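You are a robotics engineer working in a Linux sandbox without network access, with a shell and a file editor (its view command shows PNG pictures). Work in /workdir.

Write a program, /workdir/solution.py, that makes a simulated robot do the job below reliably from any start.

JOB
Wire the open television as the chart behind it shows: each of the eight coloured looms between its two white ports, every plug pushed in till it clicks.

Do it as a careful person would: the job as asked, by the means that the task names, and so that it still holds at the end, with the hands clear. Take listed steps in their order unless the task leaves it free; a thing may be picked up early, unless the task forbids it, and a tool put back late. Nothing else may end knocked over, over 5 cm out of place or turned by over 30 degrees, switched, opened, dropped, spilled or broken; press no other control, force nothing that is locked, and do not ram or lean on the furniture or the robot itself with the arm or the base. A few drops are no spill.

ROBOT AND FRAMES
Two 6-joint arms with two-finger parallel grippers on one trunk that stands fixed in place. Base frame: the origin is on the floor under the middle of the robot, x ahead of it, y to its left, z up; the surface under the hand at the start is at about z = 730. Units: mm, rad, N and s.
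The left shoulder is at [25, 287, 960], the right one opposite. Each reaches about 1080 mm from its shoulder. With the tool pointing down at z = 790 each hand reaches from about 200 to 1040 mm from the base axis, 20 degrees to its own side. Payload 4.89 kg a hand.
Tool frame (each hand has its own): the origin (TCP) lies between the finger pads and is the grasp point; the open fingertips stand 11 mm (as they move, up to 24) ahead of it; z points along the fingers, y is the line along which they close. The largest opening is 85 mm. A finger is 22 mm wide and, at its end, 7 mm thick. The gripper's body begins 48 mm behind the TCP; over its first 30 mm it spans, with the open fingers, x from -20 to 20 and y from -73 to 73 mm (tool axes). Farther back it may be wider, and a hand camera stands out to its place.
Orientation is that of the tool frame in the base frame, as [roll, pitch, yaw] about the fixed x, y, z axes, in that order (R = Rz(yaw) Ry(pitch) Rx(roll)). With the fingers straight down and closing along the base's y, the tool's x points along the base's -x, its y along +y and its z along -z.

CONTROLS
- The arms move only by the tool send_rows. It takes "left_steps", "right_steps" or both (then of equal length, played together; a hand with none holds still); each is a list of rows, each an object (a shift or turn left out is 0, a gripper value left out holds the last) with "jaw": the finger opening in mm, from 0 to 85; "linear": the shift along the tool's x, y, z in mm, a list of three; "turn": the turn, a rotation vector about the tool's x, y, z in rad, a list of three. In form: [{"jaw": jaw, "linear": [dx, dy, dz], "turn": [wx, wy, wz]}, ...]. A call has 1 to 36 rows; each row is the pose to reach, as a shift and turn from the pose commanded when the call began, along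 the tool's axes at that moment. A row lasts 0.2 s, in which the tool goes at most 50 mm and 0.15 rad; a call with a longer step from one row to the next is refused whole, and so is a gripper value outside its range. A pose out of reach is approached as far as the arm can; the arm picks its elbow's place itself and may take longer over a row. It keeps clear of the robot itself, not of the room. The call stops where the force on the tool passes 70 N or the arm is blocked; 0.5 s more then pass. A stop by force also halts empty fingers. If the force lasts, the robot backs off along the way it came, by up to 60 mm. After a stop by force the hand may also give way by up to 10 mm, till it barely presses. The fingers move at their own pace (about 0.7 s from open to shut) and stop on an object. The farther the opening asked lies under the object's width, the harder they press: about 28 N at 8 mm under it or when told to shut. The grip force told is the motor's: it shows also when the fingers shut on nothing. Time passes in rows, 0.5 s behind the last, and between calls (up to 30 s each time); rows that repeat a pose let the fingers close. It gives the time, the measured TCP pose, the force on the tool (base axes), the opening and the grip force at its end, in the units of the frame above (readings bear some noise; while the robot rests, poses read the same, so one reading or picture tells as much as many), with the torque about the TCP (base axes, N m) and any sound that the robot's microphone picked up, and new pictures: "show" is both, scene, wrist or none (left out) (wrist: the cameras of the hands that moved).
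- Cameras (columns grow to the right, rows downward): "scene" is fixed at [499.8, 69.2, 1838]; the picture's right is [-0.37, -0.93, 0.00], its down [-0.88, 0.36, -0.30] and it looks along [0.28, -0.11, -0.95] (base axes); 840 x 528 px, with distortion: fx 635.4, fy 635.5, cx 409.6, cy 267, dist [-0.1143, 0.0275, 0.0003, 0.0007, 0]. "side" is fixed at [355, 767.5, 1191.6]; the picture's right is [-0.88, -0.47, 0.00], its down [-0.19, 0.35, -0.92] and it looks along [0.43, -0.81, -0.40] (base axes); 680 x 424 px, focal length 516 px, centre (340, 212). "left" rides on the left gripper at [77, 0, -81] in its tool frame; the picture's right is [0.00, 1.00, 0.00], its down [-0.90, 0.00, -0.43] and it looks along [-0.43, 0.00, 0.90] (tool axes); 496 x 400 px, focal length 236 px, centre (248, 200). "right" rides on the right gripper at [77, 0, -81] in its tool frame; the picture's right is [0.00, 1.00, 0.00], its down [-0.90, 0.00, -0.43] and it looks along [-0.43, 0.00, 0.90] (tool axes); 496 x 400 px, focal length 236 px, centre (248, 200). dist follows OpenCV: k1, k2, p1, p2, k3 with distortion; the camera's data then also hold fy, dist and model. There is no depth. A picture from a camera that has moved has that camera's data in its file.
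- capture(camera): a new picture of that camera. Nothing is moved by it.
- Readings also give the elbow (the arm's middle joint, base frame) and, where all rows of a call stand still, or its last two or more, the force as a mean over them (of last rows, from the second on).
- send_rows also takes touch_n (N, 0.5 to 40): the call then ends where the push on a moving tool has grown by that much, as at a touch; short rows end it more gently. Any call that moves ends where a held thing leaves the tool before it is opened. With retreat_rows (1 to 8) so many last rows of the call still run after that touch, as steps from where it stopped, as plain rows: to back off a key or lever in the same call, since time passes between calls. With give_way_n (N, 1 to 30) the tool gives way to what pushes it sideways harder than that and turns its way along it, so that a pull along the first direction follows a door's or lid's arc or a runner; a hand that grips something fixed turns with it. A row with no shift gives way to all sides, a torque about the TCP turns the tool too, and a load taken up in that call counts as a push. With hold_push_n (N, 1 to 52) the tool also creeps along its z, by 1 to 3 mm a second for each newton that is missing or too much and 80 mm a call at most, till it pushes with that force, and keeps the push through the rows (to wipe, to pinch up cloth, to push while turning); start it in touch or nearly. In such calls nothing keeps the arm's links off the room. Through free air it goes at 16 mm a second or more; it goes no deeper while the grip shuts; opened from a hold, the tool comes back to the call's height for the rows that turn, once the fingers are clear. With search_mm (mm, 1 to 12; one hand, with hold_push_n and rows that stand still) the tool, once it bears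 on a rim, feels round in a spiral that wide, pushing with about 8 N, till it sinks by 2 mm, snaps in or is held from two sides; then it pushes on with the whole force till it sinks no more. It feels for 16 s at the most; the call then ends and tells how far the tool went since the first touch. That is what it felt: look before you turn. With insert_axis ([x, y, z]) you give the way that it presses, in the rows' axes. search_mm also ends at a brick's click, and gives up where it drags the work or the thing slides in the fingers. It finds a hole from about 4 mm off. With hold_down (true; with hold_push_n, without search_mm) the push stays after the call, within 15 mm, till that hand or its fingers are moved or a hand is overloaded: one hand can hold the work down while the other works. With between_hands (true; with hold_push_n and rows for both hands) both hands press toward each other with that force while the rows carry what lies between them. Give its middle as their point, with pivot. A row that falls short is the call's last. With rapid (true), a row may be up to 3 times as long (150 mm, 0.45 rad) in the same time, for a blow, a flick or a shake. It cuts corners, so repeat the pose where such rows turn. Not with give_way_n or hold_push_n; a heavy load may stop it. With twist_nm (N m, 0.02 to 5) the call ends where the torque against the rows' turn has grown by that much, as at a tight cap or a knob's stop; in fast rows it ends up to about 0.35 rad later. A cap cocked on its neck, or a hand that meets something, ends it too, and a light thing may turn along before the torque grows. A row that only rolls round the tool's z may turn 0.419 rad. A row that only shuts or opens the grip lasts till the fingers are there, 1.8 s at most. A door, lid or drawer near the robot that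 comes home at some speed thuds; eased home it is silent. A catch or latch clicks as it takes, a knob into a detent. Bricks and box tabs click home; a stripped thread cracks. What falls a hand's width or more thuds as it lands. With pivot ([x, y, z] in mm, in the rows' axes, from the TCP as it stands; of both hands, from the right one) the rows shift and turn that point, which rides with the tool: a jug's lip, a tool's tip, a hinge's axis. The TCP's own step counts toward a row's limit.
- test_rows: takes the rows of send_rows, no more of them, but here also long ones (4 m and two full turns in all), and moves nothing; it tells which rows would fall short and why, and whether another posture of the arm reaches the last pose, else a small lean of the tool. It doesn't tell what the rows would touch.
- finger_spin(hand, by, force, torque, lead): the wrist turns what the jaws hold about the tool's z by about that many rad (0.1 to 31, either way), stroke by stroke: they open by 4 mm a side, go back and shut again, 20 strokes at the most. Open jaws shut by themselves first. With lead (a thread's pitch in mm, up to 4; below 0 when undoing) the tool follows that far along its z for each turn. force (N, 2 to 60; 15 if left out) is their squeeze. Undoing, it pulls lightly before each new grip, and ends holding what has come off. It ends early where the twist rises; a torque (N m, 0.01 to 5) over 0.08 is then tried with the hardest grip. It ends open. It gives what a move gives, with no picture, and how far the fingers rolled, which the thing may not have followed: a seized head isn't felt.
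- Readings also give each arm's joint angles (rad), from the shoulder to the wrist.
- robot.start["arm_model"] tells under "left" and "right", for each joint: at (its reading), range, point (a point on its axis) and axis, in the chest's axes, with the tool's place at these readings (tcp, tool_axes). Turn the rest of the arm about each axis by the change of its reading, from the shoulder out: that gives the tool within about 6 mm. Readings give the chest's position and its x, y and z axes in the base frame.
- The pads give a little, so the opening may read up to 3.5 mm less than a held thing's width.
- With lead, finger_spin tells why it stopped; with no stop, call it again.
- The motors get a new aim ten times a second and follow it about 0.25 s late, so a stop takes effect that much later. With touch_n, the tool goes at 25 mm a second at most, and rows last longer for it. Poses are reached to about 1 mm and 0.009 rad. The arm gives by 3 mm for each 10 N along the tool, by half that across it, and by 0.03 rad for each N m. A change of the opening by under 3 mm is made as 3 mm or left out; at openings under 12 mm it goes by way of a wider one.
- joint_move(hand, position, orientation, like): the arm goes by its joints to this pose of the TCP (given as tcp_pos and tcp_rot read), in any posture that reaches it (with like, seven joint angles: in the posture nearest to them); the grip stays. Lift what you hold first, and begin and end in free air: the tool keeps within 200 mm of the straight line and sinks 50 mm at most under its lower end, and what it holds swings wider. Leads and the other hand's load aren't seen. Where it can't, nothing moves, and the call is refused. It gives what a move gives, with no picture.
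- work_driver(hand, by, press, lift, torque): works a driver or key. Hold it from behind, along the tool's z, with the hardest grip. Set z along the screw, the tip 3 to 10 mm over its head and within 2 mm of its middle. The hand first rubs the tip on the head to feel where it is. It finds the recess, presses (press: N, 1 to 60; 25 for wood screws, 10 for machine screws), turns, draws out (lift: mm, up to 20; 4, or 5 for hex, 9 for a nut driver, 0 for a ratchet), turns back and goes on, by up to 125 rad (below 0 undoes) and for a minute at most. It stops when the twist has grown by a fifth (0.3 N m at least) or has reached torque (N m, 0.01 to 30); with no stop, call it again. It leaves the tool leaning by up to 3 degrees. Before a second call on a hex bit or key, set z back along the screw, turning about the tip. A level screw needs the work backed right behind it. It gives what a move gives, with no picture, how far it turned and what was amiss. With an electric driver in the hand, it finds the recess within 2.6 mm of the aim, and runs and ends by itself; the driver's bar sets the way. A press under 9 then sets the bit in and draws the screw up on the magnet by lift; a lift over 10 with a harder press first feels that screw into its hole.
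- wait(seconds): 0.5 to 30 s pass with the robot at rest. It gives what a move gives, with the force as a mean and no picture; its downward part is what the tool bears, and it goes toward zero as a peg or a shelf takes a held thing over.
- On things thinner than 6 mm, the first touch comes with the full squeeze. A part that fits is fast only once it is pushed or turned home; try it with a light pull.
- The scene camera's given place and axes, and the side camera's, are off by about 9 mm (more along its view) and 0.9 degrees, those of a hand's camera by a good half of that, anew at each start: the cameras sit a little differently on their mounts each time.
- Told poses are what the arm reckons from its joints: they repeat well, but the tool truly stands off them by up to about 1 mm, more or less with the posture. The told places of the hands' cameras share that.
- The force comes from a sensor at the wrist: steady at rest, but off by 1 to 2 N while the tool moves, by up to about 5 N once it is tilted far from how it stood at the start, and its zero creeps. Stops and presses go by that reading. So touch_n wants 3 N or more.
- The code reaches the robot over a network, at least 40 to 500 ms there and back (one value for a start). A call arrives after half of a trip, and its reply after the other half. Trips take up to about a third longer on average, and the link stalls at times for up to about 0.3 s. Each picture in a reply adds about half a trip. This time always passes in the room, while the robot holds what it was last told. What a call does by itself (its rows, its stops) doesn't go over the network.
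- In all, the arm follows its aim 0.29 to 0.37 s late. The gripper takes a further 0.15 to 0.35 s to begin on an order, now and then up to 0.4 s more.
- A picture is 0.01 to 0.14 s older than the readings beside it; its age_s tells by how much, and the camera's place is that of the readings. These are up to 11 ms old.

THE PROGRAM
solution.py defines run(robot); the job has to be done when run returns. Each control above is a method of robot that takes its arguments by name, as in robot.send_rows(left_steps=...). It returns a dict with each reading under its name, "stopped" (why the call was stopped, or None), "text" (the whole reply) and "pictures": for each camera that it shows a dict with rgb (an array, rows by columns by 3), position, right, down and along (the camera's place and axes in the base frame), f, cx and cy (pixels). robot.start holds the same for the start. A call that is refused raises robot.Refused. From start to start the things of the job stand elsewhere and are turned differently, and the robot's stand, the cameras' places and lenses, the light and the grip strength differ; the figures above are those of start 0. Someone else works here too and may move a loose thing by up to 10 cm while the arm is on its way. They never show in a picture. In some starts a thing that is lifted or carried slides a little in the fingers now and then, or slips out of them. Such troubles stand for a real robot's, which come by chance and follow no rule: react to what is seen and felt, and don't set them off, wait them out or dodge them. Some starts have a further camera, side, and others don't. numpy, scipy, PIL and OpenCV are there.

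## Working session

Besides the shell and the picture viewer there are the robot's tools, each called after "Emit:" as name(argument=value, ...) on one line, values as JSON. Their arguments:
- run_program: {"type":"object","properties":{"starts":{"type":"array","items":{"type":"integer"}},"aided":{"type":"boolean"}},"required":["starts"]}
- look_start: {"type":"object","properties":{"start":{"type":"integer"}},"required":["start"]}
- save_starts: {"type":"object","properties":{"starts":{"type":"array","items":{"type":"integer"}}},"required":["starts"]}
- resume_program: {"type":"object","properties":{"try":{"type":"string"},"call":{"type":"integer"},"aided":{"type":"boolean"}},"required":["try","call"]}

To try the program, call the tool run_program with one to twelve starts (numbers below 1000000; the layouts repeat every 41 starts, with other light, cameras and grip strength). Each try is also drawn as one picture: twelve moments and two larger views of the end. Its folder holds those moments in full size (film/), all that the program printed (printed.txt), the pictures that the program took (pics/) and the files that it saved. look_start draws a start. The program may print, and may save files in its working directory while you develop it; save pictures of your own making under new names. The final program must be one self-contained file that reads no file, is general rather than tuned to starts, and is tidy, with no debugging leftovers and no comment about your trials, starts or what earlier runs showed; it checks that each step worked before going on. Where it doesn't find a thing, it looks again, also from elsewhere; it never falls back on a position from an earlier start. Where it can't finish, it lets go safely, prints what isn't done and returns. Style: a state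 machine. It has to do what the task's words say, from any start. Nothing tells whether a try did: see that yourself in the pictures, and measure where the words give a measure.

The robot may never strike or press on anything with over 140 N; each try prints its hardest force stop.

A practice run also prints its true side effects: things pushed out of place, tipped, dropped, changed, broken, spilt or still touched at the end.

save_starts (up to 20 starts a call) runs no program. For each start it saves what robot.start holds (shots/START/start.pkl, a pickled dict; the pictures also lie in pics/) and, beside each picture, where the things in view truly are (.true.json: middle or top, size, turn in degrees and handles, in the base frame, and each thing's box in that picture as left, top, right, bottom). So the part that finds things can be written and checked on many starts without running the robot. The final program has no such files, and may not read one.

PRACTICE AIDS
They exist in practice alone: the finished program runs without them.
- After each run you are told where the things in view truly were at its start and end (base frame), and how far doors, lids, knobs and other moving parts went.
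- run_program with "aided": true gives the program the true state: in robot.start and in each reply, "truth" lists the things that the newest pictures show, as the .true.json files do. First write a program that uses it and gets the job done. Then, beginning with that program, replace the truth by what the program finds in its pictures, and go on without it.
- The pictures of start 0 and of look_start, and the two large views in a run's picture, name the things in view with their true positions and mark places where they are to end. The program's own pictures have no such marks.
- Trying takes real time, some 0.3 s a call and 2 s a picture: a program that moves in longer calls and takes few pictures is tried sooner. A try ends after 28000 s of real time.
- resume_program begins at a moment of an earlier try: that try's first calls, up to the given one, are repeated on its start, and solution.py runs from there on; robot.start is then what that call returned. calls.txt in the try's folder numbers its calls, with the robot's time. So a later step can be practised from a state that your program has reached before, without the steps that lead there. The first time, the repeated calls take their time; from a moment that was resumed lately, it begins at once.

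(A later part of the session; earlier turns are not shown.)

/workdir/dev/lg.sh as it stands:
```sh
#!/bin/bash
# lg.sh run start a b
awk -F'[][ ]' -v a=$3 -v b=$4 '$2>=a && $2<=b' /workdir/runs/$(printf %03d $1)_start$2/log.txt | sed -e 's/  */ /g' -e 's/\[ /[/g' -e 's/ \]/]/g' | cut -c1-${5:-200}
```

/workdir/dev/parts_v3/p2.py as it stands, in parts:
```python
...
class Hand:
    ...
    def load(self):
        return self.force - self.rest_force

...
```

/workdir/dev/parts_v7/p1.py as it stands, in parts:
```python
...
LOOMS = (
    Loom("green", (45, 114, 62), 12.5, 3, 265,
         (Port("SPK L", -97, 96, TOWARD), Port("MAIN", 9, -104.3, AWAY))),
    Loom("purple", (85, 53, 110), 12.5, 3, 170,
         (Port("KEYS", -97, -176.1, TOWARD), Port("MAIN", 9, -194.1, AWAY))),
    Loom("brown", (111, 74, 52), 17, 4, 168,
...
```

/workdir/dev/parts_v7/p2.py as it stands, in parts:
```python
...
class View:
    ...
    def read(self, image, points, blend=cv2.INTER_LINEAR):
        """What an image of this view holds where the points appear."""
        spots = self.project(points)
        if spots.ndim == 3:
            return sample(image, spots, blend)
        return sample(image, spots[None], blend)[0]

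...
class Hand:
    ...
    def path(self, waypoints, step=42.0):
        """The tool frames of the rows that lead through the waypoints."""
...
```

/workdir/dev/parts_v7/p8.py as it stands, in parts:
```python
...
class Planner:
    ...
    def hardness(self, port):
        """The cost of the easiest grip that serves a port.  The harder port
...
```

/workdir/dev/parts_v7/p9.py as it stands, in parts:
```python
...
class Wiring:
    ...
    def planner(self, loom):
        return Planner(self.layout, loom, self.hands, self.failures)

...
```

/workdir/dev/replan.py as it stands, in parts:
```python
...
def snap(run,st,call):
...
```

```bash
cd /workdir/dev; ./lg.sh 30 91 326 460 190 | grep -v -e ' view ' -e 'register' -e ' held ' | cut -c1-230
```

```text
[326 768s] r 27 touch22 [25.4 70.4 793.9] [90.1 -2.5 0.1] F [0.7 0.2 -0.5] jaw 16.8 snap the force on the tool changed by as much as was as
[326 768s] RELEASE 10 
[327 770s] r 4 [25.4 70.4 793.8] [90.1 -2.4 0.1] F [1. 0.9 -0.5] jaw 22.8 
[328 771s] r 3 [25.7 70.2 838.4] [90.1 -2.4 0.1] F [1. 1.6 -0.7] jaw 22.8 
[328 771s] SURVEY 10 ['pan', 'pan']
[330 775s] plugs orange[-56. -335.]1.8 orange[128. -359.]1.7 blue[-161. -312.]1.5 blue[24. -283.]1.3 red[-71. 32.]1.4
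[330 775s] PLAN 10 
[330 775s] plan red l cord [-69.1 -3.5 762.][109.3 0. 0.] tool[109. -0. 0.] jaw13 b0.00 gc0.3 -> [-24. 74. 109.] lay109 c8.3
[330 775s] INSPECT 10 
[335 786s] plan red l cord [-68.8 -5. 762.][111.7 0. 0.] tool[112. -0. 0.] jaw13 b0.00 gc0.7 -> [-23. 73. 112.] lay112 c8.8
[335 786s] GRASP 10 
[336 789s] l 2 [-67.9 -5.2 824.6] [111.5 -0. -0.2] F [-0.1 -0.3 0.1] jaw 12.9 
[337 791s] l 3 touch6 [-69. -4.6 794.2] [111.8 -0.1 0.] F [0.7 -0.4 0.4] jaw 12.9 
[338 792s] l 2 touch4 [-69.1 -4.9 784.1] [111.7 -0.1 -0.1] F [0.7 -0.9 1.1] jaw 12.9 
[339 794s] l 4 [-69.1 -4.9 784.1] [111.7 -0.1 -0.1] F [0.9 -0.5 0.7] jaw 2.3 
[339 794s] CARRY 10 
[340 800s] l 9 touch9 [-23. 73. 786.3] [111.7 -0.1 -0.1] F [0.5 -0.7 0.9] jaw 2.3 
[340 800s] !! 340:shift(red)
[340 800s] RELEASE 10 
[341 802s] l 4 [-22.9 73. 786.4] [111.7 -0.1 -0.1] F [0.7 -0.4 0.6] jaw 12.4 
[342 804s] l 3 [-23.5 72.2 830.8] [111.7 -0.1 -0.1] F [0.7 -0.6 -0.3] jaw 12.4 
[342 804s] SURVEY 10 ['pan', 'pan']
[345 812s] plugs orange[-56. -335.]1.8 orange[128. -359.]1.7 blue[-161. -312.]1.5 blue[24. -283.]1.3 red[-50. -75.]1.1 red[-47. 88.]0.8
[345 812s] PLAN 10 
[345 812s] plan red r plug [-50. -75.5 765.][-123.3 -0. 0.] tool[57. -41. 0.] jaw35 b0.22 gc4.6 -> POWER lay34 c6.3
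[345 812s] INSPECT 10 
[349 818s] measured ('[-51.2 -71.6 772.][-121.7 2.5 67.5]', 1.37, 'TRUE d[0.4 0.4 -0.] yaw54.0 tilt88')
[349 818s] plan red r plug [-51.2 -71.6 772.][-121.7 2.5 0.] tool[-122. 27. 0.] jaw35 b0.00 gc6.9 -> POWER lay34 c8.3
[349 818s] GRASP 10 
[350 830s] r 25 [-43.7 -57.7 830.] [-106.7 24.8 0.2] F [0.8 2. 0.9] jaw 34.7 
[351 831s] r 3 [-41.5 -56.6 829.3] [-121.4 27.5 -0.2] F [0.8 1.8 0.8] jaw 34.7 
[352 833s] r 2 touch6 [-41.5 -56.3 800.3] [-121.9 27.1 -0.1] F [0.9 1.8 1.3] jaw 34.7 
[353 834s] r 2 touch4 [-42. -55.4 790.2] [-121.9 27.1 -0.1] F [1. 1.9 1.] jaw 34.7 
[354 836s] r 4 [-42. -55.3 790.2] [-121.8 27.6 -0.2] F [1.3 1.9 1.5] jaw 9.9 
[354 836s] !! 354:GRASP>TURN_OVER(red)
[354 836s] TURN_OVER 10 
[355 841s] r 14 touch15 [2.1 -12.5 813.9] [-112.7 16.8 58.7] F [0.6 1.5 -2.6] jaw 9.9 
[356 843s] r 2 touch8 [3.3 -12.5 790.] [-112.5 16.6 58.2] F [0.8 1.8 -2.8] jaw 9.9 
[356 843s] RELEASE 10 
[357 844s] r 4 [3.3 -12.8 790.] [-112.8 16.8 58.1] F [0.6 2.4 -2.8] jaw 16.1 
[358 846s] r 3 [-33.3 -14.5 815.7] [-112.7 16.8 58.1] F [1. 2. -2.4] jaw 16.1 
[358 846s] SURVEY 10 ['pan', 'pan']
[360 850s] plugs orange[-56. -335.]1.8 orange[128. -359.]1.7 blue[-161. -312.]1.5 blue[24. -283.]1.3 red[58. -51.]1.0
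[360 850s] PLAN 10 
[360 850s] plan red r plug [58.2 -50.8 765.][-27.2 0. 0.] tool[153. -41. 0.] jaw30 b0.34 gc3.4 -> POWER lay34 c4.8
[360 850s] INSPECT 10 
[364 859s] measured ('[50.9 -47.6 770.1][-56.6 4.3 91.4]', 0.78, 'TRUE d[0.2 -0.5 0.9] yaw26.0 tilt90')
[364 859s] !! 364:INSPECT>PLAN(red)
[364 859s] PLAN 10 
[364 859s] plan red r plug [-64.7 82. 765.][-13.7 -0. -0.] tool[166. -41. 0.] jaw35 b0.22 gc5.4 -> POWER lay34 c6.8
[364 859s] INSPECT 10 
[368 872s] measured ('[-55.5 72.2 773.6][-138.7 23.8 83.1]', 1.12, 'TRUE d[-0.4 -0.3 0.4] yaw148.0 tilt65')
[368 872s] plan red r plug [-55.5 72.2 773.6][-138.7 23.8 0.] tool[-139. 6. 0.] jaw35 b0.00 gc6.5 -> POWER lay34 c8.0
[368 872s] GRASP 10 
[369 883s] r 21 [-47. 77.7 826.3] [6.1 2.8 0.1] F [0.7 1.7 -0.9] jaw 35.2 
[370 888s] r 20 [-48. 79. 837.] [-138.5 6. 0.3] F [1.4 1.7 -0.1] jaw 35.2 
[371 890s] r 2 touch6 [-47.5 79.3 807.8] [-138.9 5.6 -0.3] F [1. 1.5 0.3] jaw 35.2 
[372 891s] r 2 touch4 [-47.5 79.2 797.4] [-138.5 6.1 0.3] F [0.8 1.7 0.4] jaw 35.2 
[373 893s] r 4 [-47.5 79.2 797.4] [-138.5 6.1 0.3] F [1. 1.5 0.6] jaw 9.9 
[373 893s] !! 373:GRASP>TURN_OVER(red)
[373 893s] TURN_OVER 10 
[374 898s] r 10 touch15 [-8.3 -11.9 813.9] [-129.2 16.8 58.1] F [0.4 2.6 -1.7] jaw 9.9 
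[375 900s] r 2 touch8 [-8. -11.9 795.1] [-128.8 16.8 57.9] F [0.3 1.9 -1.6] jaw 9.9 the force on the tool changed by as much as was as
[375 900s] RELEASE 10 
[376 902s] r 4 [-8. -11.8 795.5] [-128.8 16.8 57.8] F [0.8 2.3 -1.] jaw 16.1 
[377 903s] r 2 [-43.5 -3.5 821.6] [-128.7 16.7 58.] F [0.4 2.3 -1.6] jaw 16.1 
[377 903s] SURVEY 10 ['pan', 'pan']
[379 909s] plugs orange[-56. -335.]1.8 orange[128. -359.]1.7 blue[-161. -312.]1.5 blue[24. -283.]1.3 red[108. -60.]1.1
[379 909s] PLAN 10 
[379 909s] plan red r plug [108.3 -60.4 765.][-68.3 -0. -0.] tool[112. -41. 0.] jaw35 b0.34 gc2.3 -> POWER lay34 c3.8
[379 909s] INSPECT 10 
[383 917s] measured ('[107. -60. 766.6][-65.2 3.3 6.7]', 1.62, 'TRUE d[0.1 -0.1 0.4] yaw114.0 tilt86')
[383 917s] plan red r plug [107. -60. 766.6][-65.2 3.3 -0.] tool[-65. 26. 0.] jaw35 b0.30 gc2.5 -> POWER lay34 c3.9
[383 917s] GRASP 10 
[384 925s] r 29 [99. -44.3 825.6] [-50.5 24.5 -0.3] F [0.5 1.6 -0.4] jaw 34.7 
[385 927s] r 3 [99.4 -43.8 827.] [-65.3 26.3 -0.] F [0.3 1.4 -0.1] jaw 34.7 
[386 929s] r 3 touch6 [99.5 -44.1 797.9] [-65.2 26.3 -0.] F [0.4 1.6 -0.2] jaw 34.7 
[387 930s] r 2 touch4 [99.3 -43.4 787.1] [-65.2 26.3 -0.] F [0.1 1.7 -0.1] jaw 34.7 
[388 932s] r 4 [99.2 -43.2 787.1] [-65.3 26.8 0.2] F [0.5 1.5 0.1] jaw 22.3 
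[389 932s] CARRY 10 
[390 935s] r 12 [54.8 55. 958.7] [-67.3 28.6 5.8] F [0.4 1.5 -0.8] jaw 22.3 
[391 941s] r 24 [-40.2 -42.6 995.9] [34.7 28.5 -0.8] F [0.7 1.5 -2.1] jaw 22.3 
[392 955s] r 25 touch9 [107.5 49.1 807.7] [90.4 29.1 -0.2] F [1.5 2.3 -0.7] jaw 22.3 
[392 955s] ALIGN 10 
[394 956s] r 2 touch6 [107.1 48.7 793.2] [92.2 28.8 -1.6] F [1.5 1.9 -0.5] jaw 22.3 
[395 958s] r 2 [106.6 51.6 793.1] [92.6 28.8 -2.4] F [1.2 1.5 -0.7] jaw 22.3 
[395 958s] INSERT 10 
[396 962s] r 27 touch22 [106.8 53.8 793.9] [91.6 28.6 -1.9] F [3.2 -0.2 0.7] jaw 22.3 the force on the tool changed by as much as was as
[397 979s] r 3 hold_22 searc2.5 [108.9 53.7 797.1] [91.3 27.8 1.5] F [-0.2 -6.8 1.2] jaw 22.1 ouch: [1.9, -0.2, 3.3]
[398 981s] r 5 touch40 [106.4 51.4 792.5] [92.6 29.5 -2.2] F [1.4 2. -0.5] jaw 22.1 
[399 982s] r 3 touch40 [107.1 48.3 793.1] [91.9 28.8 -1.7] F [1.1 1.9 -0.9] jaw 22.1 
[400 984s] r 2 touch20 [106.8 48.3 807.1] [91.9 28.8 -1.7] F [1.5 1.9 -1.1] jaw 22.1 
[400 984s] !! 400:INSERT>ALIGN(red)
[400 984s] ALIGN 10 
[402 985s] r 2 touch6 [107.4 48.2 793.] [91.7 29.2 -1.3] F [1.6 2.1 -0.7] jaw 22.1 
[403 986s] r 2 [106.2 52.3 792.8] [90.8 28.9 -0.9] F [1.5 2.1 -0.7] jaw 22.1 
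[403 986s] INSERT 10 
[404 992s] r 24 touch26 [107.4 60.8 793.6] [90.4 28. -0.4] F [-2.7 -20.6 0.5] jaw 22.1 snap 
[404 992s] RELEASE 11 
[405 995s] r 4 [107.4 60.8 793.7] [90.5 28.1 -0.4] F [1.4 1.6 -0.9] jaw 28.1 
[406 996s] r 3 [106.1 69.1 837.4] [91. 29. -1.2] F [1.6 2. -1.3] jaw 28.1 
[406 996s] SURVEY 11 ['pan', 'pan']
[408 1000s] plugs orange[-56. -335.]1.8 orange[128. -359.]1.7 blue[25. -283.]1.7 blue[-161. -312.]1.5 red[18. -52.]0.7
[408 1000s] PLAN 11 
[408 1000s] plan red r plug [18.5 -52.4 765.][107.4 0. 0.] tool[-73. 0. 0.] jaw35 b0.70 gc0.8 -> MAIN lay107 c0.8
[408 1000s] INSPECT 11 
[412 1005s] measured None
[412 1005s] !! 412:INSPECT>SURVEY(red)
[412 1005s] SURVEY 11 ['pan']
[414 1014s] plugs blue[-161. -312.]1.5 orange[-56. -335.]1.8 orange[128. -360.]1.1 red[19. -53.]0.7
[414 1014s] PLAN 11 
[414 1014s] plan red r plug [18.9 -53.1 765.][104.8 -0. -0.] tool[-75. 10. 0.] jaw35 b0.62 gc2.1 -> MAIN lay105 c2.1
[414 1014s] INSPECT 11 
[418 1019s] measured ('[13.5 -59.5 768.9][100.9 -35.2 -3.]', 1.01, 'TRUE d[0.6 -1.6 9.1] yaw56.0 tilt134')
[418 1019s] !! 418:INSPECT>PLAN(red)
[418 1019s] PLAN 11 
[418 1019s] plan red r cord [44. -34.1 762.][-163.7 0. 0.] tool[16. -0. 0.] jaw13 b0.00 gc0.9 -> [27. -3. -164.] lay-164 c11.1
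[418 1019s] INSPECT 11 
[422 1032s] plan red r cord [41. -35.2 762.][-162.6 0. 0.] tool[17. -0. 0.] jaw13 b0.00 gc1.0 -> [24. -5. -163.] lay-163 c11.1
[422 1032s] GRASP 11 
[423 1036s] r 2 [40.6 -35.8 824.2] [17.3 -0.1 -0.] F [1.1 1.4 -0.6] jaw 12.9 
[424 1038s] r 2 touch6 [41.5 -34.4 793.7] [17.3 -0.1 -0.] F [0.9 1.3 -0.4] jaw 12.9 
[425 1039s] r 2 touch4 [40.6 -35. 784.8] [17.3 -0.1 -0.] F [1.2 1.8 0.1] jaw 12.9 
[426 1041s] r 4 [40.6 -35. 784.8] [17.3 -0.1 -0.] F [1.1 1.9 0.] jaw 2.3 
[426 1041s] CARRY 11 
[427 1045s] r 7 touch9 [23.4 -5.3 786.6] [17.3 -0.1 -0.] F [0.3 1. 0.] jaw 2.3 
[427 1045s] !! 427:shift(red)
[427 1045s] RELEASE 11 
[428 1047s] r 4 [23.4 -5.3 785.5] [17.2 -0.1 -0.] F [0.8 1.5 -0.2] jaw 12.4 
[429 1048s] r 3 [23.9 -4.5 830.7] [17.4 -0.1 -0.] F [0.7 1.9 -0.9] jaw 12.4 
[429 1048s] SURVEY 11 ['pan', 'pan']
[431 1049s] plugs orange[-56. -335.]1.8 orange[128. -360.]1.1 blue[-161. -312.]1.6
[431 1049s] PLAN 11 
[431 1049s] !! 431:PLAN>SURVEY(red)
[431 1049s] SURVEY 11 ['pan, closer']
[438 1061s] plugs orange[-56. -335.]1.8 orange[128. -358.]1.7 blue[24. -283.]1.6 blue[-161. -312.]1.6 red[-4. -43.]1.3
[438 1061s] PLAN 11 
[438 1061s] plan red r plug [-4.1 -43.4 765.][-94.4 -0. 0.] tool[-94. 0. 0.] jaw35 b0.70 gc0.0 -> MAIN lay-94 c0.0
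[438 1061s] INSPECT 11 
[443 1072s] measured ('[-3.2 -42.6 775.8][-80.6 -29.9 96.5]', 0.94, 'TRUE d[2.4 1.4 0.2] yaw55.0 tilt113')
[443 1072s] !! 443:INSPECT>PLAN(red)
[443 1072s] PLAN 11 
[443 1072s] plan red r plug [-3.2 -42.6 775.8][-80.6 -29.9 0.] tool[-81. 30. 0.] jaw35 b0.00 gc5.0 -> MAIN lay-81 c5.0
[443 1072s] INSPECT 11 
[447 1082s] measured ('[-1.2 -40.4 776.4][-81.2 -23.1 -68.3]', 1.36, 'TRUE d[0.3 -0.7 -0.4] yaw55.0 tilt113')
[447 1082s] !! 447:INSPECT>PLAN(red)
[447 1082s] PLAN 11 
[447 1082s] plan red r cord [26. -15.5 762.][-176.3 0. 0.] tool[4. -0. 0.] jaw13 b0.00 gc0.5 -> [56. 2. -176.] lay-176 c13.2
[447 1082s] INSPECT 11 
[451 1094s] plan red r cord [3.5 -26. 762.][-94.5 0. 0.] tool[-95. -0. 0.] jaw13 b0.00 gc0.5 -> [56. 4. -95.] lay-95 c12.5
[451 1094s] GRASP 11 
[452 1099s] r 16 [3.7 -26.1 824.6] [-94.5 0.3 -0.1] F [0.6 2. -0.4] jaw 12.9 
[453 1101s] r 3 touch6 [4. -26.5 808.6] [-94.4 0.3 -0.2] F [0.7 1.7 0.4] jaw 12.9 the force on the tool changed by as much as was as
[454 1102s] r 3 touch4 [3.7 -25.7 808.5] [-94.4 0.4 -0.2] F [0.6 1.7 1.2] jaw 12.9 the force on the tool changed by as much as was as
[455 1103s] r 2 [3.4 -26. 852.9] [-94.4 0.3 -0.1] F [1.2 1.4 -0.8] jaw 12.9 
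[455 1103s] !! 455:GRASP>SURVEY(red)
[455 1103s] SURVEY 11 ['pan']
[457 1106s] plugs blue[-161. -312.]1.6 blue[24. -282.]1.5 orange[-56. -334.]1.6 orange[128. -358.]1.4
[457 1106s] PLAN 11 
[457 1106s] !! 457:PLAN>SURVEY(red)
[457 1106s] SURVEY 11 ['pan', 'left', 'right', 'pan, closer', 'edges']
```

View /workdir/runs/030_start91/film.png

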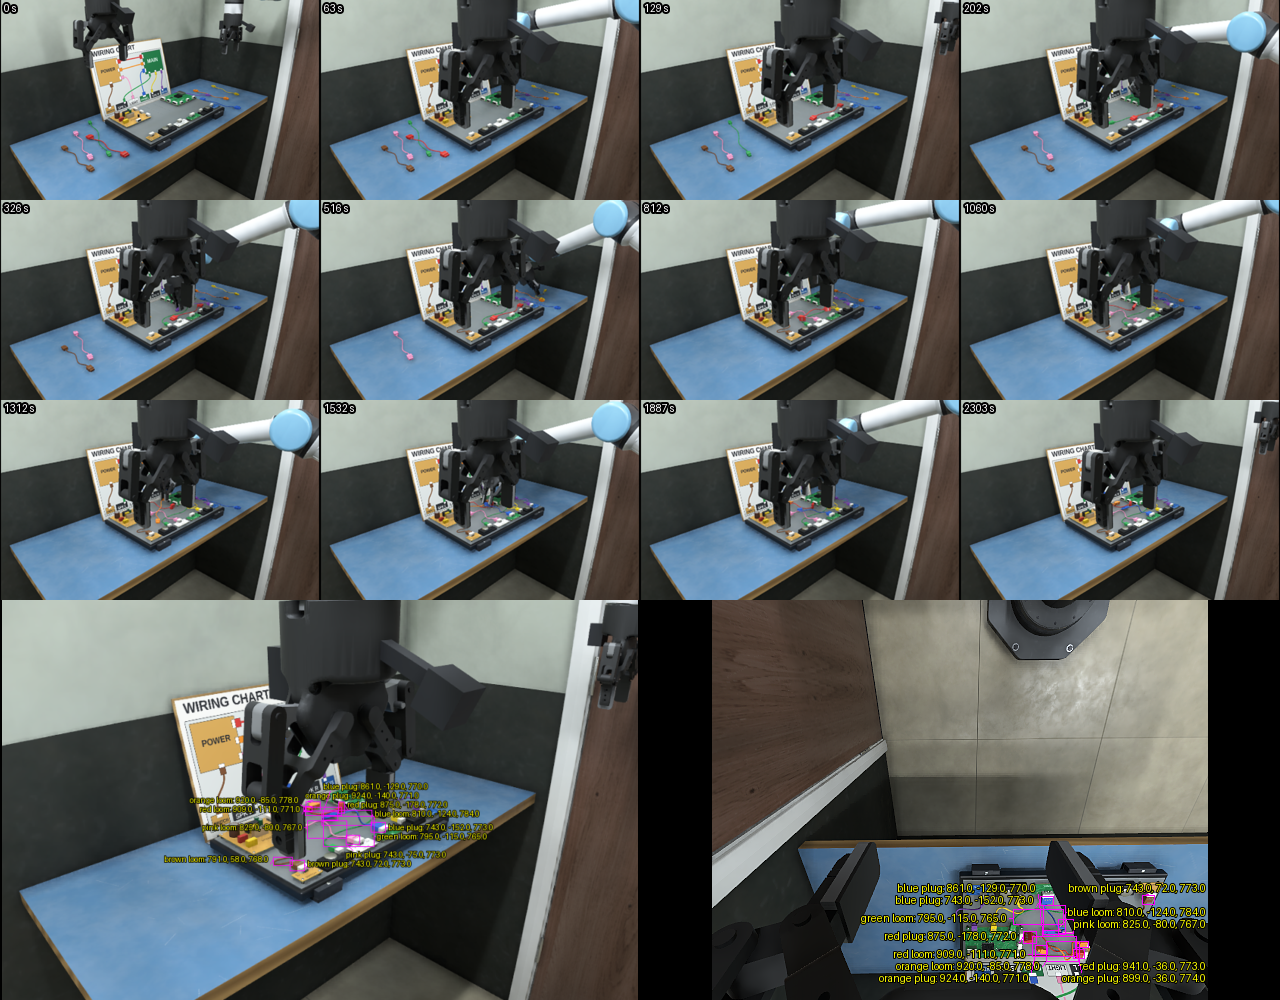

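```bash
cd /workdir/dev; grep -E 'plan |!!|plugs' ../runs/030_start91/log.txt | sed -e 's/  */ /g' -e 's/\[ /[/g' | awk -F'[][ ]' '$2<330' | grep -v INSPECT | cut -c1-260 | awk '!/plugs/ || NR<12' | head -50; ls ../runs/030_start91 | grep -E 'v0(1|2|3|4|5|6|7|8|9)' | tr '\n' ' ' | cut -c1-1500; cat vs.py
```

```text
[37 73s] plugs yellow[101. -495.]1.6 yellow[-66. -473.]1.5 orange[-59. -376.]1.7 orange[129. -359.]1.7 purple[181. -261.]1.6 purple[40. -352.]1.6 blue[-161. -312.]1.5 blue[24. -283.]1.3 brown[-77. 421.]1.7 brown[92. 429.]1.6 pink[161. 350.]1.9 pink[-22. 391.]1
[37 73s] plan red l plug [-89.4 297.1 735. ][-175.3 -0. 0. ] tool[-175. 0. 0.] jaw35 b0.70 gc0.0 -> [-60. 30. 90.] lay90 c3.1
[41 80s] plan red l plug [-88.9 297.4 735.6][-175.3 0.6 0. ] tool[-175. -1. 0.] jaw35 b0.78 gc0.0 -> [-60. 30. 90.] lay90 c3.1
[50 114s] !! 50:shift(red)
[60 135s] plugs yellow[101. -495.]1.6 yellow[-66. -473.]1.5 orange[-59. -376.]1.7 orange[129. -359.]1.7 purple[181. -261.]1.6 purple[40. -352.]1.6 blue[-161. -312.]1.5 blue[24. -283.]1.3 brown[-77. 421.]1.7 brown[92. 429.]1.7 pink[-22. 390.]1.8 pink[161. 350.]
[60 135s] plan green r plug [-50.6 334.8 735. ][164.1 0. 0. ] tool[162. -19. -6.] jaw26 b0.41 gc1.3 -> MAIN lay-88 c1.6
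[65 148s] plan green r plug [-50. 335. 734.8][164.4 -0.2 0. ] tool[162. -19. -6.] jaw26 b0.39 gc1.4 -> MAIN lay-88 c1.8
[88 215s] plugs yellow[101. -495.]1.6 yellow[-66. -473.]1.5 orange[-59. -376.]1.7 orange[129. -359.]1.7 purple[181. -261.]1.6 purple[40. -352.]1.6 blue[-161. -312.]1.5 blue[24. -283.]1.3 brown[-77. 421.]1.7 brown[92. 429.]1.6 pink[-22. 391.]1.8 pink[161. 350.]
[88 215s] plan green l plug [-25. 119.8 765. ][74.7 0. 0. ] tool[-105. 0. 0.] jaw26 b0.70 gc0.0 -> SPK L lay75 c0.0
[92 221s] plan green l plug [-25. 120.2 765.6][76. 0.9 0. ] tool[-104. 1. 0.] jaw26 b0.70 gc0.0 -> SPK L lay76 c0.0
[107 254s] plugs yellow[101. -495.]1.6 yellow[-66. -473.]1.5 orange[-59. -376.]1.7 orange[129. -359.]1.7 purple[181. -261.]1.6 purple[40. -352.]1.6 blue[-161. -312.]1.5 blue[24. -283.]1.3 brown[-77. 421.]1.7 brown[92. 429.]1.6 pink[-22. 391.]1.8 pink[161. 350.
[107 254s] plan purple r plug [39.5 -352.3 735. ][-147.4 -0. 0. ] tool[33. -0. 0.] jaw26 b0.47 gc0.5 -> KEYS lay-104 c1.7
[111 261s] plan purple r plug [39. -352.7 735.5][-147. 2.6 0. ] tool[33. 3. 0.] jaw26 b0.47 gc0.5 -> KEYS lay-104 c1.9
[131 312s] plan purple r plug [-21.2 -40.3 765. ][102. 0. 0.] tool[102. -0. 0.] jaw26 b0.70 gc0.0 -> MAIN lay102 c0.0
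[135 317s] plan purple r plug [-19. -46.1 765.9][87.9 11.4 0. ] tool[88. -11. 0.] jaw26 b0.70 gc0.2 -> MAIN lay88 c0.2
[149 347s] plan brown l plug [-77. 420.6 735. ][-176.4 0. 0. ] tool[4. 0. 0.] jaw30 b0.70 gc0.0 -> SWITCH lay104 c2.1
[154 357s] plan brown l plug [-76.8 420.4 735.5][-178. 1.2 0. ] tool[2. 1. -0.] jaw30 b0.70 gc0.0 -> SWITCH lay104 c2.1
[176 416s] plan brown l cord [-17.2 115. 762. ][-62.3 0. 0. ] tool[-62. -0. 0.] jaw13 b0.00 gc0.5 -> [-47. 133. -62.] lay-62 c6.9
[180 422s] plan brown l cord [-16.9 116.5 762. ][-61.8 0. 0. ] tool[-62. -0. 0.] jaw13 b0.00 gc0.5 -> [-34. 147. -62.] lay-62 c7.5
[185 435s] !! 185:shift(brown)
[190 445s] plan brown l plug [-19.6 86.1 765. ][-89.2 -0. 0. ] tool[-89. 0. 0.] jaw30 b0.70 gc0.1 -> POWER lay-89 c0.1
[195 456s] plan brown l plug [-19.5 86. 765.3][-88. 0.5 -0. ] tool[-88. -0. -0.] jaw30 b0.70 gc0.2 -> POWER lay-88 c0.2
[210 491s] plan yellow r cord [3.5 -474.9 732. ][157.2 0. 0. ] tool[134. -32. 0.] jaw22 b0.00 gc2.8 -> [4. -385. 88.] lay157 c9.7
[214 500s] plan yellow r cord [3.5 -475.1 732. ][156.6 0. 0. ] tool[134. -32. 0.] jaw22 b0.00 gc2.8 -> [4. -385. 88.] lay157 c9.6
[219 516s] !! 219:shift(yellow)
[227 528s] plan yellow r plug [11.5 -484.6 735. ][-83.4 -0. -0. ] tool[97. -19. 0.] jaw26 b0.36 gc1.4 -> SPK R lay-148 c1.5
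[231 533s] plan yellow r plug [11.6 -484.4 734.9][-84.7 0.3 0. ] tool[97. -19. 6.] jaw26 b0.26 gc2.1 -> SPK R lay-148 c2.2
[247 591s] !! 247:INSERT>ALIGN(yellow)
[259 610s] plan yellow r plug [40.9 -14.4 765. ][61.9 -0. -0. ] tool[62. 0. -0.] jaw26 b0.70 gc0.0 -> MAIN lay62 c0.0
[263 616s] plan yellow r plug [40.4 -16.2 765.1][57.8 -1.2 0. ] tool[58. 1. 0.] jaw26 b0.62 gc0.0 -> MAIN lay58 c0.0
[277 645s] plan pink l plug [-22.5 390.5 735. ][167.1 -0. 0. ] tool[-13. 10. -0.] jaw30 b0.62 gc0.2 -> LIGHT lay160 c1.8
[282 655s] plan pink l plug [-22.3 391. 735.6][167.9 0.7 0. ] tool[-12. 10. -0.] jaw30 b0.63 gc0.2 -> LIGHT lay160 c1.9
[297 706s] !! 297:INSERT>ALIGN(pink)
[311 734s] plan pink r plug [88.2 -6.5 765. ][-22.1 -0. 0. ] tool[-22. 0. 0.] jaw30 b0.70 gc0.3 -> POWER lay-22 c0.3
[316 744s] plan pink r plug [88.3 -6.8 764.1][-25.1 -1.3 0. ] tool[-25. 1. 0.] jaw30 b0.62 gc0.3 -> POWER lay-25 c0.3
v010_CALIBRATE.pkl v011_CALIBRATE.pkl v012_SURVEY.pkl v013_SURVEY.pkl v014_SURVEY.pkl v015_SURVEY.pkl v016_SURVEY.pkl v017_INSPECT.pkl v018_INSPECT.pkl v019_GRASP.pkl v020_SURVEY.pkl v021_SURVEY.pkl v022_SURVEY.pkl v023_INSPECT.pkl v024_INSPECT.pkl v025_GRASP.pkl v026_ALIGN.pkl v027_SURVEY.pkl v028_SURVEY.pkl v029_SURVEY.pkl v030_INSPECT.pkl v031_INSPECT.pkl v032_GRASP.pkl v033_ALIGN.pkl v034_SURVEY.pkl v035_INSPECT.pkl v036_INSPECT.pkl v037_GRASP.pkl v038_ALIGN.pkl v039_SURVEY.pkl v040_SURVEY.pkl v041_SURVEY.pkl v042_INSPECT.pkl v043_INSPECT.pkl v044_GRASP.pkl v045_ALIGN.pkl v046_SURVEY.pkl v047_INSPECT.pkl v048_INSPECT.pkl v049_GRASP.pkl v050_ALIGN.pkl v051_SURVEY.pkl v052_SURVEY.pkl v053_SURVEY.pkl v054_INSPECT.pkl v055_INSPECT.pkl v056_SURVEY.pkl v057_INSPECT.pkl v058_INSPECT.pkl v059_GRASP.pkl v060_ALIGN.pkl v061_SURVEY.pkl v062_INSPECT.pkl v063_INSPECT.pkl v064_SURVEY.pkl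 v065_SURVEY.pkl v066_SURVEY.pkl v067_INSPECT.pkl v068_INSPECT.pkl v069_GRASP.pkl v070_ALIGN.pkl v071_ALIGN.pkl v072_SURVEY.pkl v073_SURVEY.pkl v074_SURVEY.pkl v075_INSPECT.pkl v076_INSPECT.pkl v077_GRASP.pkl v078_ALIGN.pkl v079_SURVEY.pkl v080_INSPECT.pkl v081_INSPECT.pkl v082_GRASP.pkl v083_ALIGN.pkl v084_ALIGN.pkl v085_SURVEY.pkl v086_SURVEY.pkl v087_SURVEY.pkl v088_INSPECT.pkl v089_INSPECT.pkl v090_GRASP.pkl v091_ALIGN.pkl v092_SURVEY.pkl v093_INSPECT.pkl v094_INSPECT.pkl v095_SURVEY.pkl v096_INSPECT.pkl v097_INSPECT.pkl v098_SURVEY.pkl v099_INSPECT.pkl 
# vs.py run start n1 n2 ... : contact sheet of views (flipped upright)
import sys,glob,pickle
sys.path.insert(0,'/workdir/dev')
from u import *
run,st=int(sys.argv[1]),sys.argv[2]; ims=[]
for a in sys.argv[3:]:
    if ':' in a: st,a=a.split(':')
    f=glob.glob(f'/workdir/runs/{run:03d}_start{st}/v{int(a):03d}*.pkl')[0]; p=pickle.load(open(f,'rb'))
    ims.append(label(flip(np.uint8((p['rgb']/255)**.75*255)),st+' '+f.split('/')[-1][:-4]))
save('vs',grid(ims,3 if len(ims)>4 else 2))
```

```bash
cd /workdir/dev; python why.py 30 91 37 red 4 2>&1 | cut -c1-220; for s in 93 96 97 89 115 84; do echo == $s; grep -E 'plan |!!' ../runs/030_start$s/log.txt | sed -e 's/  */ /g' -e 's/\[ /[/g' | grep -B2 -A1 -E 'shift|PUT_DOWN|TURN' | grep -v '^--' | cut -c1-190; done
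```

```text
plug grips 39 cord grips 53
   l plug [-89.4 297.1 735. ][-175.   -0.    0.] tool[-175.    0.    0.] z755 jaw35 c0.0
   l plug [-89.4 297.1 735. ][-175.   -0.    0.] tool[ 5. -0.  0.] z755 jaw35 c0.0
   r plug [-89.4 297.1 735. ][-175.   -0.    0.] tool[185.   0.   0.] z755 jaw35 c0.0
   r plug [-89.4 297.1 735. ][-175.   -0.    0.] tool[ 5. -0.  0.] z755 jaw35 c0.0
   l cord [-55.  301.9 732. ][-154.    0.    0.] tool[-154.   -0.    0.] z754 jaw13 c0.3
   l cord [-55.  301.9 732. ][-154.    0.    0.] tool[26. -0.  0.] z754 jaw13 c0.3
   r cord [-55.  301.9 732. ][-154.    0.    0.] tool[26. 32. -0.] z757 jaw13 c1.4
   l cord [ 26.  305.8 732. ][-5.  0.  0.] tool[ -5. -17.   0.] z756 jaw13 c1.5
ins 72
   4.0 r plug [-89.4 297.1 735. ][-175.   -0.    0.] tool[185.   0.   0.] z755 jaw35 c0.0 MAIN OK
   4.0 r plug [-89.4 297.1 735. ][-175.   -0.    0.] tool[ 5. -0.  0.] z755 jaw35 c0.0 MAIN OK
   4.0 r plug [-89.4 297.1 735. ][-175.   -0.    0.] tool[185.   0.   0.] z755 jaw35 c0.0 MAIN OK
   4.0 r plug [-89.4 297.1 735. ][-175.   -0.    0.] tool[ 5. -0.  0.] z755 jaw35 c0.0 MAIN OK
    Counter({'OK': 43, 'hitscam1': 26, 'reachleg2': 3})
transfer 625
   0.1 l plug [-89.4 297.1 735. ][-175.   -0.    0.] tool[-175.    0.    0.] z755 jaw35 c0.0 None OK
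   0.1 l plug [-89.4 297.1 735. ][-175.   -0.    0.] tool[ 5. -0.  0.] z755 jaw35 c0.0 None OK
   0.1 r plug [-89.4 297.1 735. ][-175.   -0.    0.] tool[185.   0.   0.] z755 jaw35 c0.0 None OK
   0.1 r plug [-89.4 297.1 735. ][-175.   -0.    0.] tool[ 5. -0.  0.] z755 jaw35 c0.0 None OK
    Counter({'OK': 400})
shift 96
   0.1 l plug [-89.4 297.1 735. ][-175.   -0.    0.] tool[-175.    0.    0.] z755 jaw35 c0.0 None OK
   0.1 l plug [-89.4 297.1 735. ][-175.   -0.    0.] tool[-175.    0.    0.] z755 jaw35 c0.0 None OK
   0.1 l plug [-89.4 297.1 735. ][-175.   -0.    0.] tool[-175.    0.    0.] z755 jaw35 c0.0 None OK
   0.1 l plug [-89.4 297.1 735. ][-175.   -0.    0.] tool[-175.    0.    0.] z755 jaw35 c0.0 None OK
    Counter({'OK': 91, 'reachleg0': 3, 'unwindleg0': 2})
== 93
[187 522s] plan yellow r plug [-157.8 -444.9 735.4][158.5 -0.1 0. ] tool[-21. 19. -0.] jaw26 b0.51 gc0.6 -> [-156. -325. 159.] lay159 c6.7
[191 533s] plan yellow r plug [-157.7 -445.2 735.4][158.2 0.8 0. ] tool[-22. 20. -0.] jaw26 b0.54 gc0.6 -> [-156. -325. 158.] lay158 c6.7
[197 554s] !! 197:shift(yellow)
[205 569s] plan yellow r plug [-156.7 -324.8 735. ][150.5 -0. 0. ] tool[-29. -0. -0.] jaw26 b0.70 gc0.0 -> SPK R lay-148 c0.1
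[294 821s] plan red l plug [37.9 262.8 735. ][-157.1 0. 0. ] tool[-157. 10. 0.] jaw35 b0.52 gc0.2 -> [21. 293. -157.] lay-157 c5.4
[299 836s] plan red l plug [37.9 263.2 735.8][-156.8 -1.5 -0. ] tool[-157. 11. 0.] jaw35 b0.52 gc0.2 -> [21. 294. -157.] lay-157 c5.4
[305 855s] !! 305:shift(red)
[315 880s] plan red l plug [19.5 293.7 735. ][-157.8 0. 0. ] tool[-158. -0. 0.] jaw35 b0.70 gc0.0 -> [2. 324. -158.] lay-158 c7.1
[319 888s] plan red l plug [20. 293.7 735.6][-157.6 0.3 0. ] tool[-158. -0. 0.] jaw35 b0.78 gc0.0 -> [3. 324. -158.] lay-158 c7.1
[325 905s] !! 325:shift(red)
[335 930s] plan red l plug [0.9 324. 735. ][-160.9 0. 0. ] tool[-161. -0. 0.] jaw35 b0.70 gc0.0 -> [-29. 342. -161.] lay-161 c9.1
[339 938s] plan red l plug [0.8 324.6 735.6][-161.1 0.1 0. ] tool[-161. -0. 0.] jaw35 b0.70 gc0.0 -> [-29. 343. -161.] lay-161 c9.1
[345 954s] !! 345:shift(red)
[355 979s] plan red r plug [-30.7 341.9 735. ][-164.2 0. 0. ] tool[16. 10. -0.] jaw35 b0.62 gc0.2 -> MAIN lay-38 c5.1
== 96
[178 435s] plan brown l cord [-54.9 262. 732. ][-49.3 0. 0. ] tool[-49. -0. 0.] jaw13 b0.00 gc0.3 -> [-58. 172. -49.] lay-49 c5.7
[182 447s] plan brown l cord [-54.7 263.5 732. ][-50.6 0. 0. ] tool[-51. -0. 0.] jaw13 b0.00 gc0.3 -> [-58. 174. -51.] lay-51 c5.7
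[187 464s] !! 187:shift(brown)
[197 484s] plan brown l plug [-41.9 141.9 765. ][-77.7 0. -0. ] tool[102. 0. 0.] jaw30 b0.70 gc0.0 -> SWITCH lay100 c1.5
[202 495s] plan brown l plug [-39.6 149.9 768.9][-58.7 0.6 0. ] tool[121. 1. 0.] jaw30 b0.00 gc5.0 -> SWITCH lay96 c6.7
[206 507s] plan brown l plug [-40.1 150.6 770.7][-58.3 8.8 0. ] tool[122. 9. 0.] jaw30 b0.00 gc5.0 -> SWITCH lay100 c6.7
[210 522s] !! 210:GRASP>TURN_OVER(brown)
[210 522s] !! 210:TURN_OVER>CARRY(brown)
[213 539s] !! 213:shift(brown)
[218 550s] plan brown l plug [-24. -0. 765.][-79.1 0. 0. ] tool[101. 0. 0.] jaw30 b0.47 gc0.5 -> SWITCH lay96 c2.2
[354 892s] plan red l plug [-31. 301.2 735. ][161.8 -0. 0. ] tool[162. 0. 0.] jaw35 b0.70 gc0.0 -> [-31. 336. 162.] lay162 c5.1
[359 904s] plan red l plug [-31.2 300.4 734.6][160.9 0.5 0. ] tool[161. -0. 0.] jaw35 b0.70 gc0.0 -> [-31. 335. 161.] lay161 c5.1
[365 918s] !! 365:shift(red)
[375 939s] plan red l plug [-31.6 336.1 735. ][159.5 -0. 0. ] tool[159. 0. 0.] jaw35 b0.70 gc0.0 -> [-67. 337. 159.] lay159 c7.1
[380 950s] plan red l plug [-31. 336.4 734.9][159.7 0.8 0. ] tool[160. -1. 0.] jaw35 b0.70 gc0.0 -> [-66. 337. 160.] lay160 c7.1
[386 963s] !! 386:shift(red)
[396 984s] plan red r plug [-66.8 337.3 735. ][160.2 0. 0. ] tool[158. -19. -6.] jaw35 b0.37 gc1.4 -> MAIN lay-34 c6.8
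[424 1060s] plan red l plug [-24.8 46.6 765. ][156.7 -0. 0. ] tool[-23. -0. -0.] jaw35 b0.47 gc0.5 -> [3. -6. 88.] lay157 c14.6
[428 1071s] plan red l plug [-24.1 53. 767.4][148.8 4.5 0. ] tool[-31. 5. -20.] jaw35 b0.31 gc1.8 -> [-27. -37. 114.] lay149 c16.4
[434 1090s] !! 434:shift(red)
[439 1102s] plan red r plug [-37.8 -31.8 765. ][162.6 0. 0. ] tool[163. 30. 0.] jaw35 b0.21 gc4.6 -> POWER lay163 c4.6
== 97
[202 532s] plan brown l cord [-17.1 118. 762. ][-61.9 0. 0. ] tool[-62. -0. 0.] jaw13 b0.00 gc0.5 -> [-47. 136. -62.] lay-62 c6.9
[206 540s] plan brown l cord [-17.1 118. 762. ][-62.6 0. 0. ] tool[-63. -0. 0.] jaw13 b0.00 gc0.5 -> [-47. 136. -63.] lay-63 c6.9
[211 553s] !! 211:shift(brown)
[216 565s] plan brown l plug [-35.2 78.4 765. ][-89.3 0. 0. ] tool[-89. -0. 0.] jaw30 b0.47 gc0.5 -> POWER lay-89 c0.5
[306 802s] plan red l cord [98. 255.8 732. ][170.9 0. 0. ] tool[-9. 32. -0.] jaw13 b0.00 gc2.6 -> [47. 287. 171.] lay171 c7.8
[310 811s] plan red l cord [98. 254.3 732. ][165.6 0. 0. ] tool[-14. 32. -0.] jaw13 b0.00 gc2.5 -> [47. 285. 166.] lay166 c7.7
[315 826s] !! 315:shift(red)
[325 848s] plan red r plug [-33. 262. 735.][-163.4 -0. 0. ] tool[197. -10. 0.] jaw30 b0.62 gc0.6 -> MAIN lay-34 c6.0
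[354 933s] plan red r cord [38. 10.1 762. ][158.3 0. 0. ] tool[158. -0. 0.] jaw13 b0.00 gc0.9 -> [54. -21. 90.] lay158 c12.8
[359 949s] plan red r cord [36.5 20.5 762. ][142.9 0. 0. ] tool[143. -17. 0.] jaw13 b0.00 gc1.5 -> [65. -33. 74.] lay143 c13.5
[364 969s] !! 364:shift(red)
[368 976s] plan red r plug [11. 43.2 765. ][117.7 0. 0. ] tool[-62. -41. 0.] jaw35 b0.22 gc4.6 -> POWER lay118 c4.6
[372 983s] plan red r plug [10.4 42.8 765.8][115.8 5.6 0. ] tool[-64. -36. 0.] jaw35 b0.32 gc2.8 -> POWER lay116 c2.8
[378 995s] !! 378:CARRY>PUT_DOWN(red)
[384 1009s] plan red r plug [3.8 41. 765. ][127.4 0. 0. ] tool[-53. -41. 0.] jaw35 b0.22 gc5.8 -> POWER lay127 c5.8
== 89
[108 260s] plan purple r cord [-69.7 -126.5 762. ][116.5 0. 0. ] tool[117. -0. 0.] jaw13 b0.00 gc0.8 -> [-39. -109. 82.] lay117 c7.5
[112 267s] plan purple r cord [-65.5 -135.5 762. ][105.6 0. 0. ] tool[106. -0. 0.] jaw13 b0.00 gc0.7 -> [-36. -154. 106.] lay106 c7.1
[117 280s] !! 117:shift(purple)
[121 287s] plan purple r plug [-48.1 -95.1 765. ][93.9 0. -0. ] tool[-86. 0. 0.] jaw26 b0.47 gc0.5 -> KEYS lay94 c0.5
[275 658s] plan red l plug [-67.7 274.5 735. ][-179.7 -0. 0. ] tool[-180. 0. 0.] jaw35 b0.70 gc0.0 -> [-98. 293. -180.] lay-180 c5.1
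[281 672s] plan red l plug [-67.2 274.8 735.2][-180. -0.1 0. ] tool[-180. 0. 0.] jaw35 b0.70 gc0.0 -> [-102. 276. -180.] lay-180 c5.1
[287 685s] !! 287:shift(red)
[298 708s] plan red r plug [85.1 275.3 735. ][-0.3 -0. -0. ] tool[180. -41. 0.] jaw35 b0.34 gc2.3 -> POWER lay30 c3.1
== 115
[205 477s] plan purple l cord [-66.4 -132.5 762. ][99.9 0. 0. ] tool[100. -0. 0.] jaw13 b0.00 gc0.7 -> [-37. -151. 100.] lay100 c7.2
[210 489s] plan purple l cord [-65.3 -132.5 762. ][105.8 0. 0. ] tool[106. -0. 0.] jaw13 b0.00 gc0.7 -> [-36. -151. 106.] lay106 c7.1
[215 502s] !! 215:shift(purple)
[219 509s] plan purple r plug [-52.7 -83.4 765. ][92.2 0. -0. ] tool[-88. 0. 0.] jaw26 b0.47 gc0.5 -> KEYS lay92 c0.5
[272 641s] plan brown l cord [-15.4 119.5 762. ][-60.5 0. 0. ] tool[120. -0. 0.] jaw13 b0.00 gc0.6 -> [-45. 138. -60.] lay-60 c7.2
[278 655s] plan brown l cord [-20.3 130. 762. ][-72.4 0. 0. ] tool[-72. -0. 0.] jaw13 b0.00 gc0.7 -> [-50. 148. -72.] lay-72 c7.3
[284 677s] !! 284:shift(brown)
[288 684s] plan brown l plug [-27.5 79.9 765. ][-82. 0. 0.] tool[-82. -0. 0.] jaw30 b0.47 gc0.5 -> POWER lay-82 c0.5
[329 796s] !! 329:INSERT>ALIGN(yellow)
[337 827s] !! 337:INSERT>ALIGN(yellow)
[345 843s] !! 345:INSERT>PUT_DOWN(yellow)
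[355 859s] plan yellow l plug [-52.1 -104.5 765. ][-135.4 0. 0. ] tool[-135. -10. 0.] jaw26 b0.62 gc0.2 -> SPK R lay-148 c0.3
== 84
[89 211s] plan purple r cord [123.5 -255.8 732. ][148.2 0. 0. ] tool[148. -0. 0.] jaw13 b0.00 gc0.9 -> [93. -273. 148.] lay148 c6.5
[93 219s] plan purple r cord [125. -257.1 732. ][146.1 0. 0. ] tool[146. -0. 0.] jaw13 b0.00 gc0.9 -> [94. -274. 146.] lay146 c6.5
[98 233s] !! 98:shift(purple)
[106 251s] plan purple r plug [188. -291.1 735. ][-0.9 -0. 0. ] tool[-1. 0. 0.] jaw26 b0.70 gc0.0 -> MAIN lay-84 c2.1
[130 316s] plan purple l cord [-67. -135.5 762. ][104.9 0. 0. ] tool[105. -0. 0.] jaw13 b0.00 gc0.7 -> [-37. -154. 105.] lay105 c9.1
[135 329s] plan purple l cord [-65.7 -135.5 762. ][105.2 0. 0. ] tool[105. -0. 0.] jaw13 b0.00 gc0.7 -> [-36. -154. 105.] lay105 c9.1
[140 343s] !! 140:shift(purple)
[144 351s] plan purple r plug [-50.8 -88.6 765. ][93.4 0. 0. ] tool[-87. 0. 0.] jaw26 b0.47 gc0.5 -> KEYS lay93 c0.5
```

```bash
cd /workdir/dev; cat > trouble.py <<'EOF'
from replan import *
import re,os
rows=[]; seen={}
for d in sorted(glob.glob('/workdir/runs/0*_start*')):
    run=int(os.path.basename(d)[:3]); st=int(d.split('start')[1])
    if run not in map(int,sys.argv[1:]): continue
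    T=inv(pickle.load(open(d+'/cal.pkl','rb'))[0]); tv=tuple(np.round(T[:2,3]/5).astype(int)*5)
    log=open(d+'/log.txt').read()
    ev=Counter(re.findall(r'!! \d+:(?!INSERT>ALIGN|INSPECT>PLAN|PLAN>SURVEY)\S*\((\w+)\)',log))
    order=[]
    for l,p in re.findall(r'plan (\w+) . plug .*-> ([A-Z][A-Z ]*) lay',log):
        if l not in [o[0] for o in order]: order.append((l,p))
    seated=re.findall(r'END seated (\d+)',log)
    rows.append((tv,run,st,st%41,seated,' '.join(l[:2]+('' if l!='red' else ':'+p[0]) for l,p in order),dict(ev)))
    if tv not in seen:
        w=snap(run,st,int(sorted(glob.glob(d+'/s*_PLAN.pk'))[0].split('/s')[-1][:4]))
        seen[tv]={l.name:[w.planner(l).hardness(p) for p in l.ports] for l in LOOMS}
for r in sorted(rows): print(*map(int,r[0]),*r[1:])
for k,v in sorted(seen.items()): print(*map(int,k),v)
EOF
python trouble.py 18 26 30
```

```text
785 -265 30 111 29 ['16'] gr or pu br ye pi re:P bl {}
785 -165 18 28 28 ['16'] pi gr pu br ye re:P or bl {'brown': 1}
785 -165 30 87 5 ['16'] gr pu br ye pi re:P bl or {'purple': 1}
785 -65 18 24 24 ['16'] gr pu br ye pi re:P or bl {}
785 -65 18 27 27 ['16'] gr pu br ye pi re:P or bl {'blue': 1}
785 -65 18 32 32 ['16'] gr pu br ye pi re:P or bl {}
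785 -65 18 34 34 ['16'] gr pu br ye pi re:P or bl {}
785 -65 18 36 36 ['16'] gr pu br ye pi re:P or bl {'purple': 1, 'red': 1}
785 -65 18 57 16 ['16'] pi gr ye or bl pu br re:P {'purple': 1, 'brown': 1}
785 -65 18 63 22 ['16'] re:P gr pu br ye pi or bl {}
785 -65 26 44 3 ['16'] gr pu br ye pi re:P or bl {}
785 -65 26 45 4 ['16'] re:P gr pu br ye pi or bl {'brown': 2, 'yellow': 1}
785 -65 26 47 6 ['16'] gr pu br ye pi re:P or bl {'brown': 5}
785 -65 26 49 8 ['16'] gr pu br ye pi re:P or bl {'red': 1}
785 -65 26 51 10 ['15'] pi gr or bl pu br ye re:P {'brown': 1, 'yellow': 13}
785 -65 26 54 13 ['16'] gr pu br ye pi re:P or bl {}
785 -65 26 58 17 ['16'] gr pu br ye pi re:P or bl {'purple': 1}
785 -65 26 59 18 ['16'] gr bl pu br ye pi re:P or {}
785 -65 26 60 19 ['16'] br gr pu ye pi re:P or bl {}
785 -65 26 61 20 ['16'] gr bl pu br ye pi re:P or {'red': 1}
785 -65 26 62 21 ['16'] gr bl pu br ye pi re:P or {'purple': 2}
785 -65 26 66 25 ['16'] gr pu br ye pi re:P or bl {'purple': 2}
785 -65 30 83 1 ['16'] gr pu br ye pi re:P bl or {}
785 -65 30 84 2 ['16'] gr pu br ye pi re:P or bl {'purple': 4, 'yellow': 1}
785 -65 30 115 33 ['16'] pi re:P gr pu br ye or bl {'purple': 1, 'brown': 1, 'yellow': 1}
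785 -65 30 164 0 ['16'] gr pu br ye pi re:P or bl {}
835 -165 18 53 12 ['16'] br pi gr pu ye re:M or bl {'red': 2}
835 -165 30 93 11 ['16'] gr pu br ye pi re:M or bl {'yellow': 1, 'red': 3}
835 -165 30 105 23 ['16'] pi gr pu br ye re:P or bl {'purple': 1, 'yellow': 1, 'blue': 1}
835 -115 18 30 30 ['16'] gr pu br ye pi re:M or bl {'red': 1, 'blue': 1}
835 -115 30 89 7 ['16'] gr pu br ye pi re:P or bl {'purple': 1, 'red': 1}
835 -115 30 91 9 ['13'] gr pu br ye pi re:P or bl {'red': 12, 'brown': 1, 'yellow': 1, 'blue': 16, 'orange': 9}
835 -115 30 96 14 ['16'] pi gr pu br or ye re:M bl {'brown': 4, 'red': 3}
835 -115 30 97 15 ['16'] pi gr pu br ye re:M or bl {'brown': 1, 'red': 4}
835 -65 18 26 26 ['16'] pi gr pu br ye re:M or bl {'brown': 1, 'red': 3}
835 -65 18 72 31 ['16'] pi gr pu br ye re:P or bl {'pink': 1, 'purple': 2, 'red': 2}
785 -265 {'green': [0, 0], 'purple': [0, 0], 'brown': [0, 0], 'yellow': [0, 0], 'pink': [0, 0], 'red': [0, 0], 'orange': [0, 0], 'blue': [0, 0]}
785 -165 {'green': [0, 0], 'purple': [0, 0], 'brown': [0, 0], 'yellow': [0, 0], 'pink': [0, 0], 'red': [0, 0], 'orange': [0, 0], 'blue': [0, 0]}
785 -65 {'green': [0, 0], 'purple': [0, 0], 'brown': [0, 0], 'yellow': [0, 0], 'pink': [0, 0], 'red': [0.2, 0], 'orange': [0, 0], 'blue': [0, 0]}
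835 -165 {'green': [0, 0], 'purple': [0, 0], 'brown': [0, 0], 'yellow': [0, 0], 'pink': [0, 0], 'red': [0.8, 0], 'orange': [0, 0], 'blue': [0, 0]}
835 -115 {'green': [0, 0], 'purple': [0, 0], 'brown': [0, 0], 'yellow': [0, 0], 'pink': [0, 0], 'red': [1.5, 0], 'orange': [0, 0], 'blue': [0, 0]}
835 -65 {'green': [0, 0], 'purple': [0, 0], 'brown': [0, 0], 'yellow': [0, 0], 'pink': [0, 0], 'red': [1.7, 0.2], 'orange': [0.2, 0], 'blue': [0, 0]}
```

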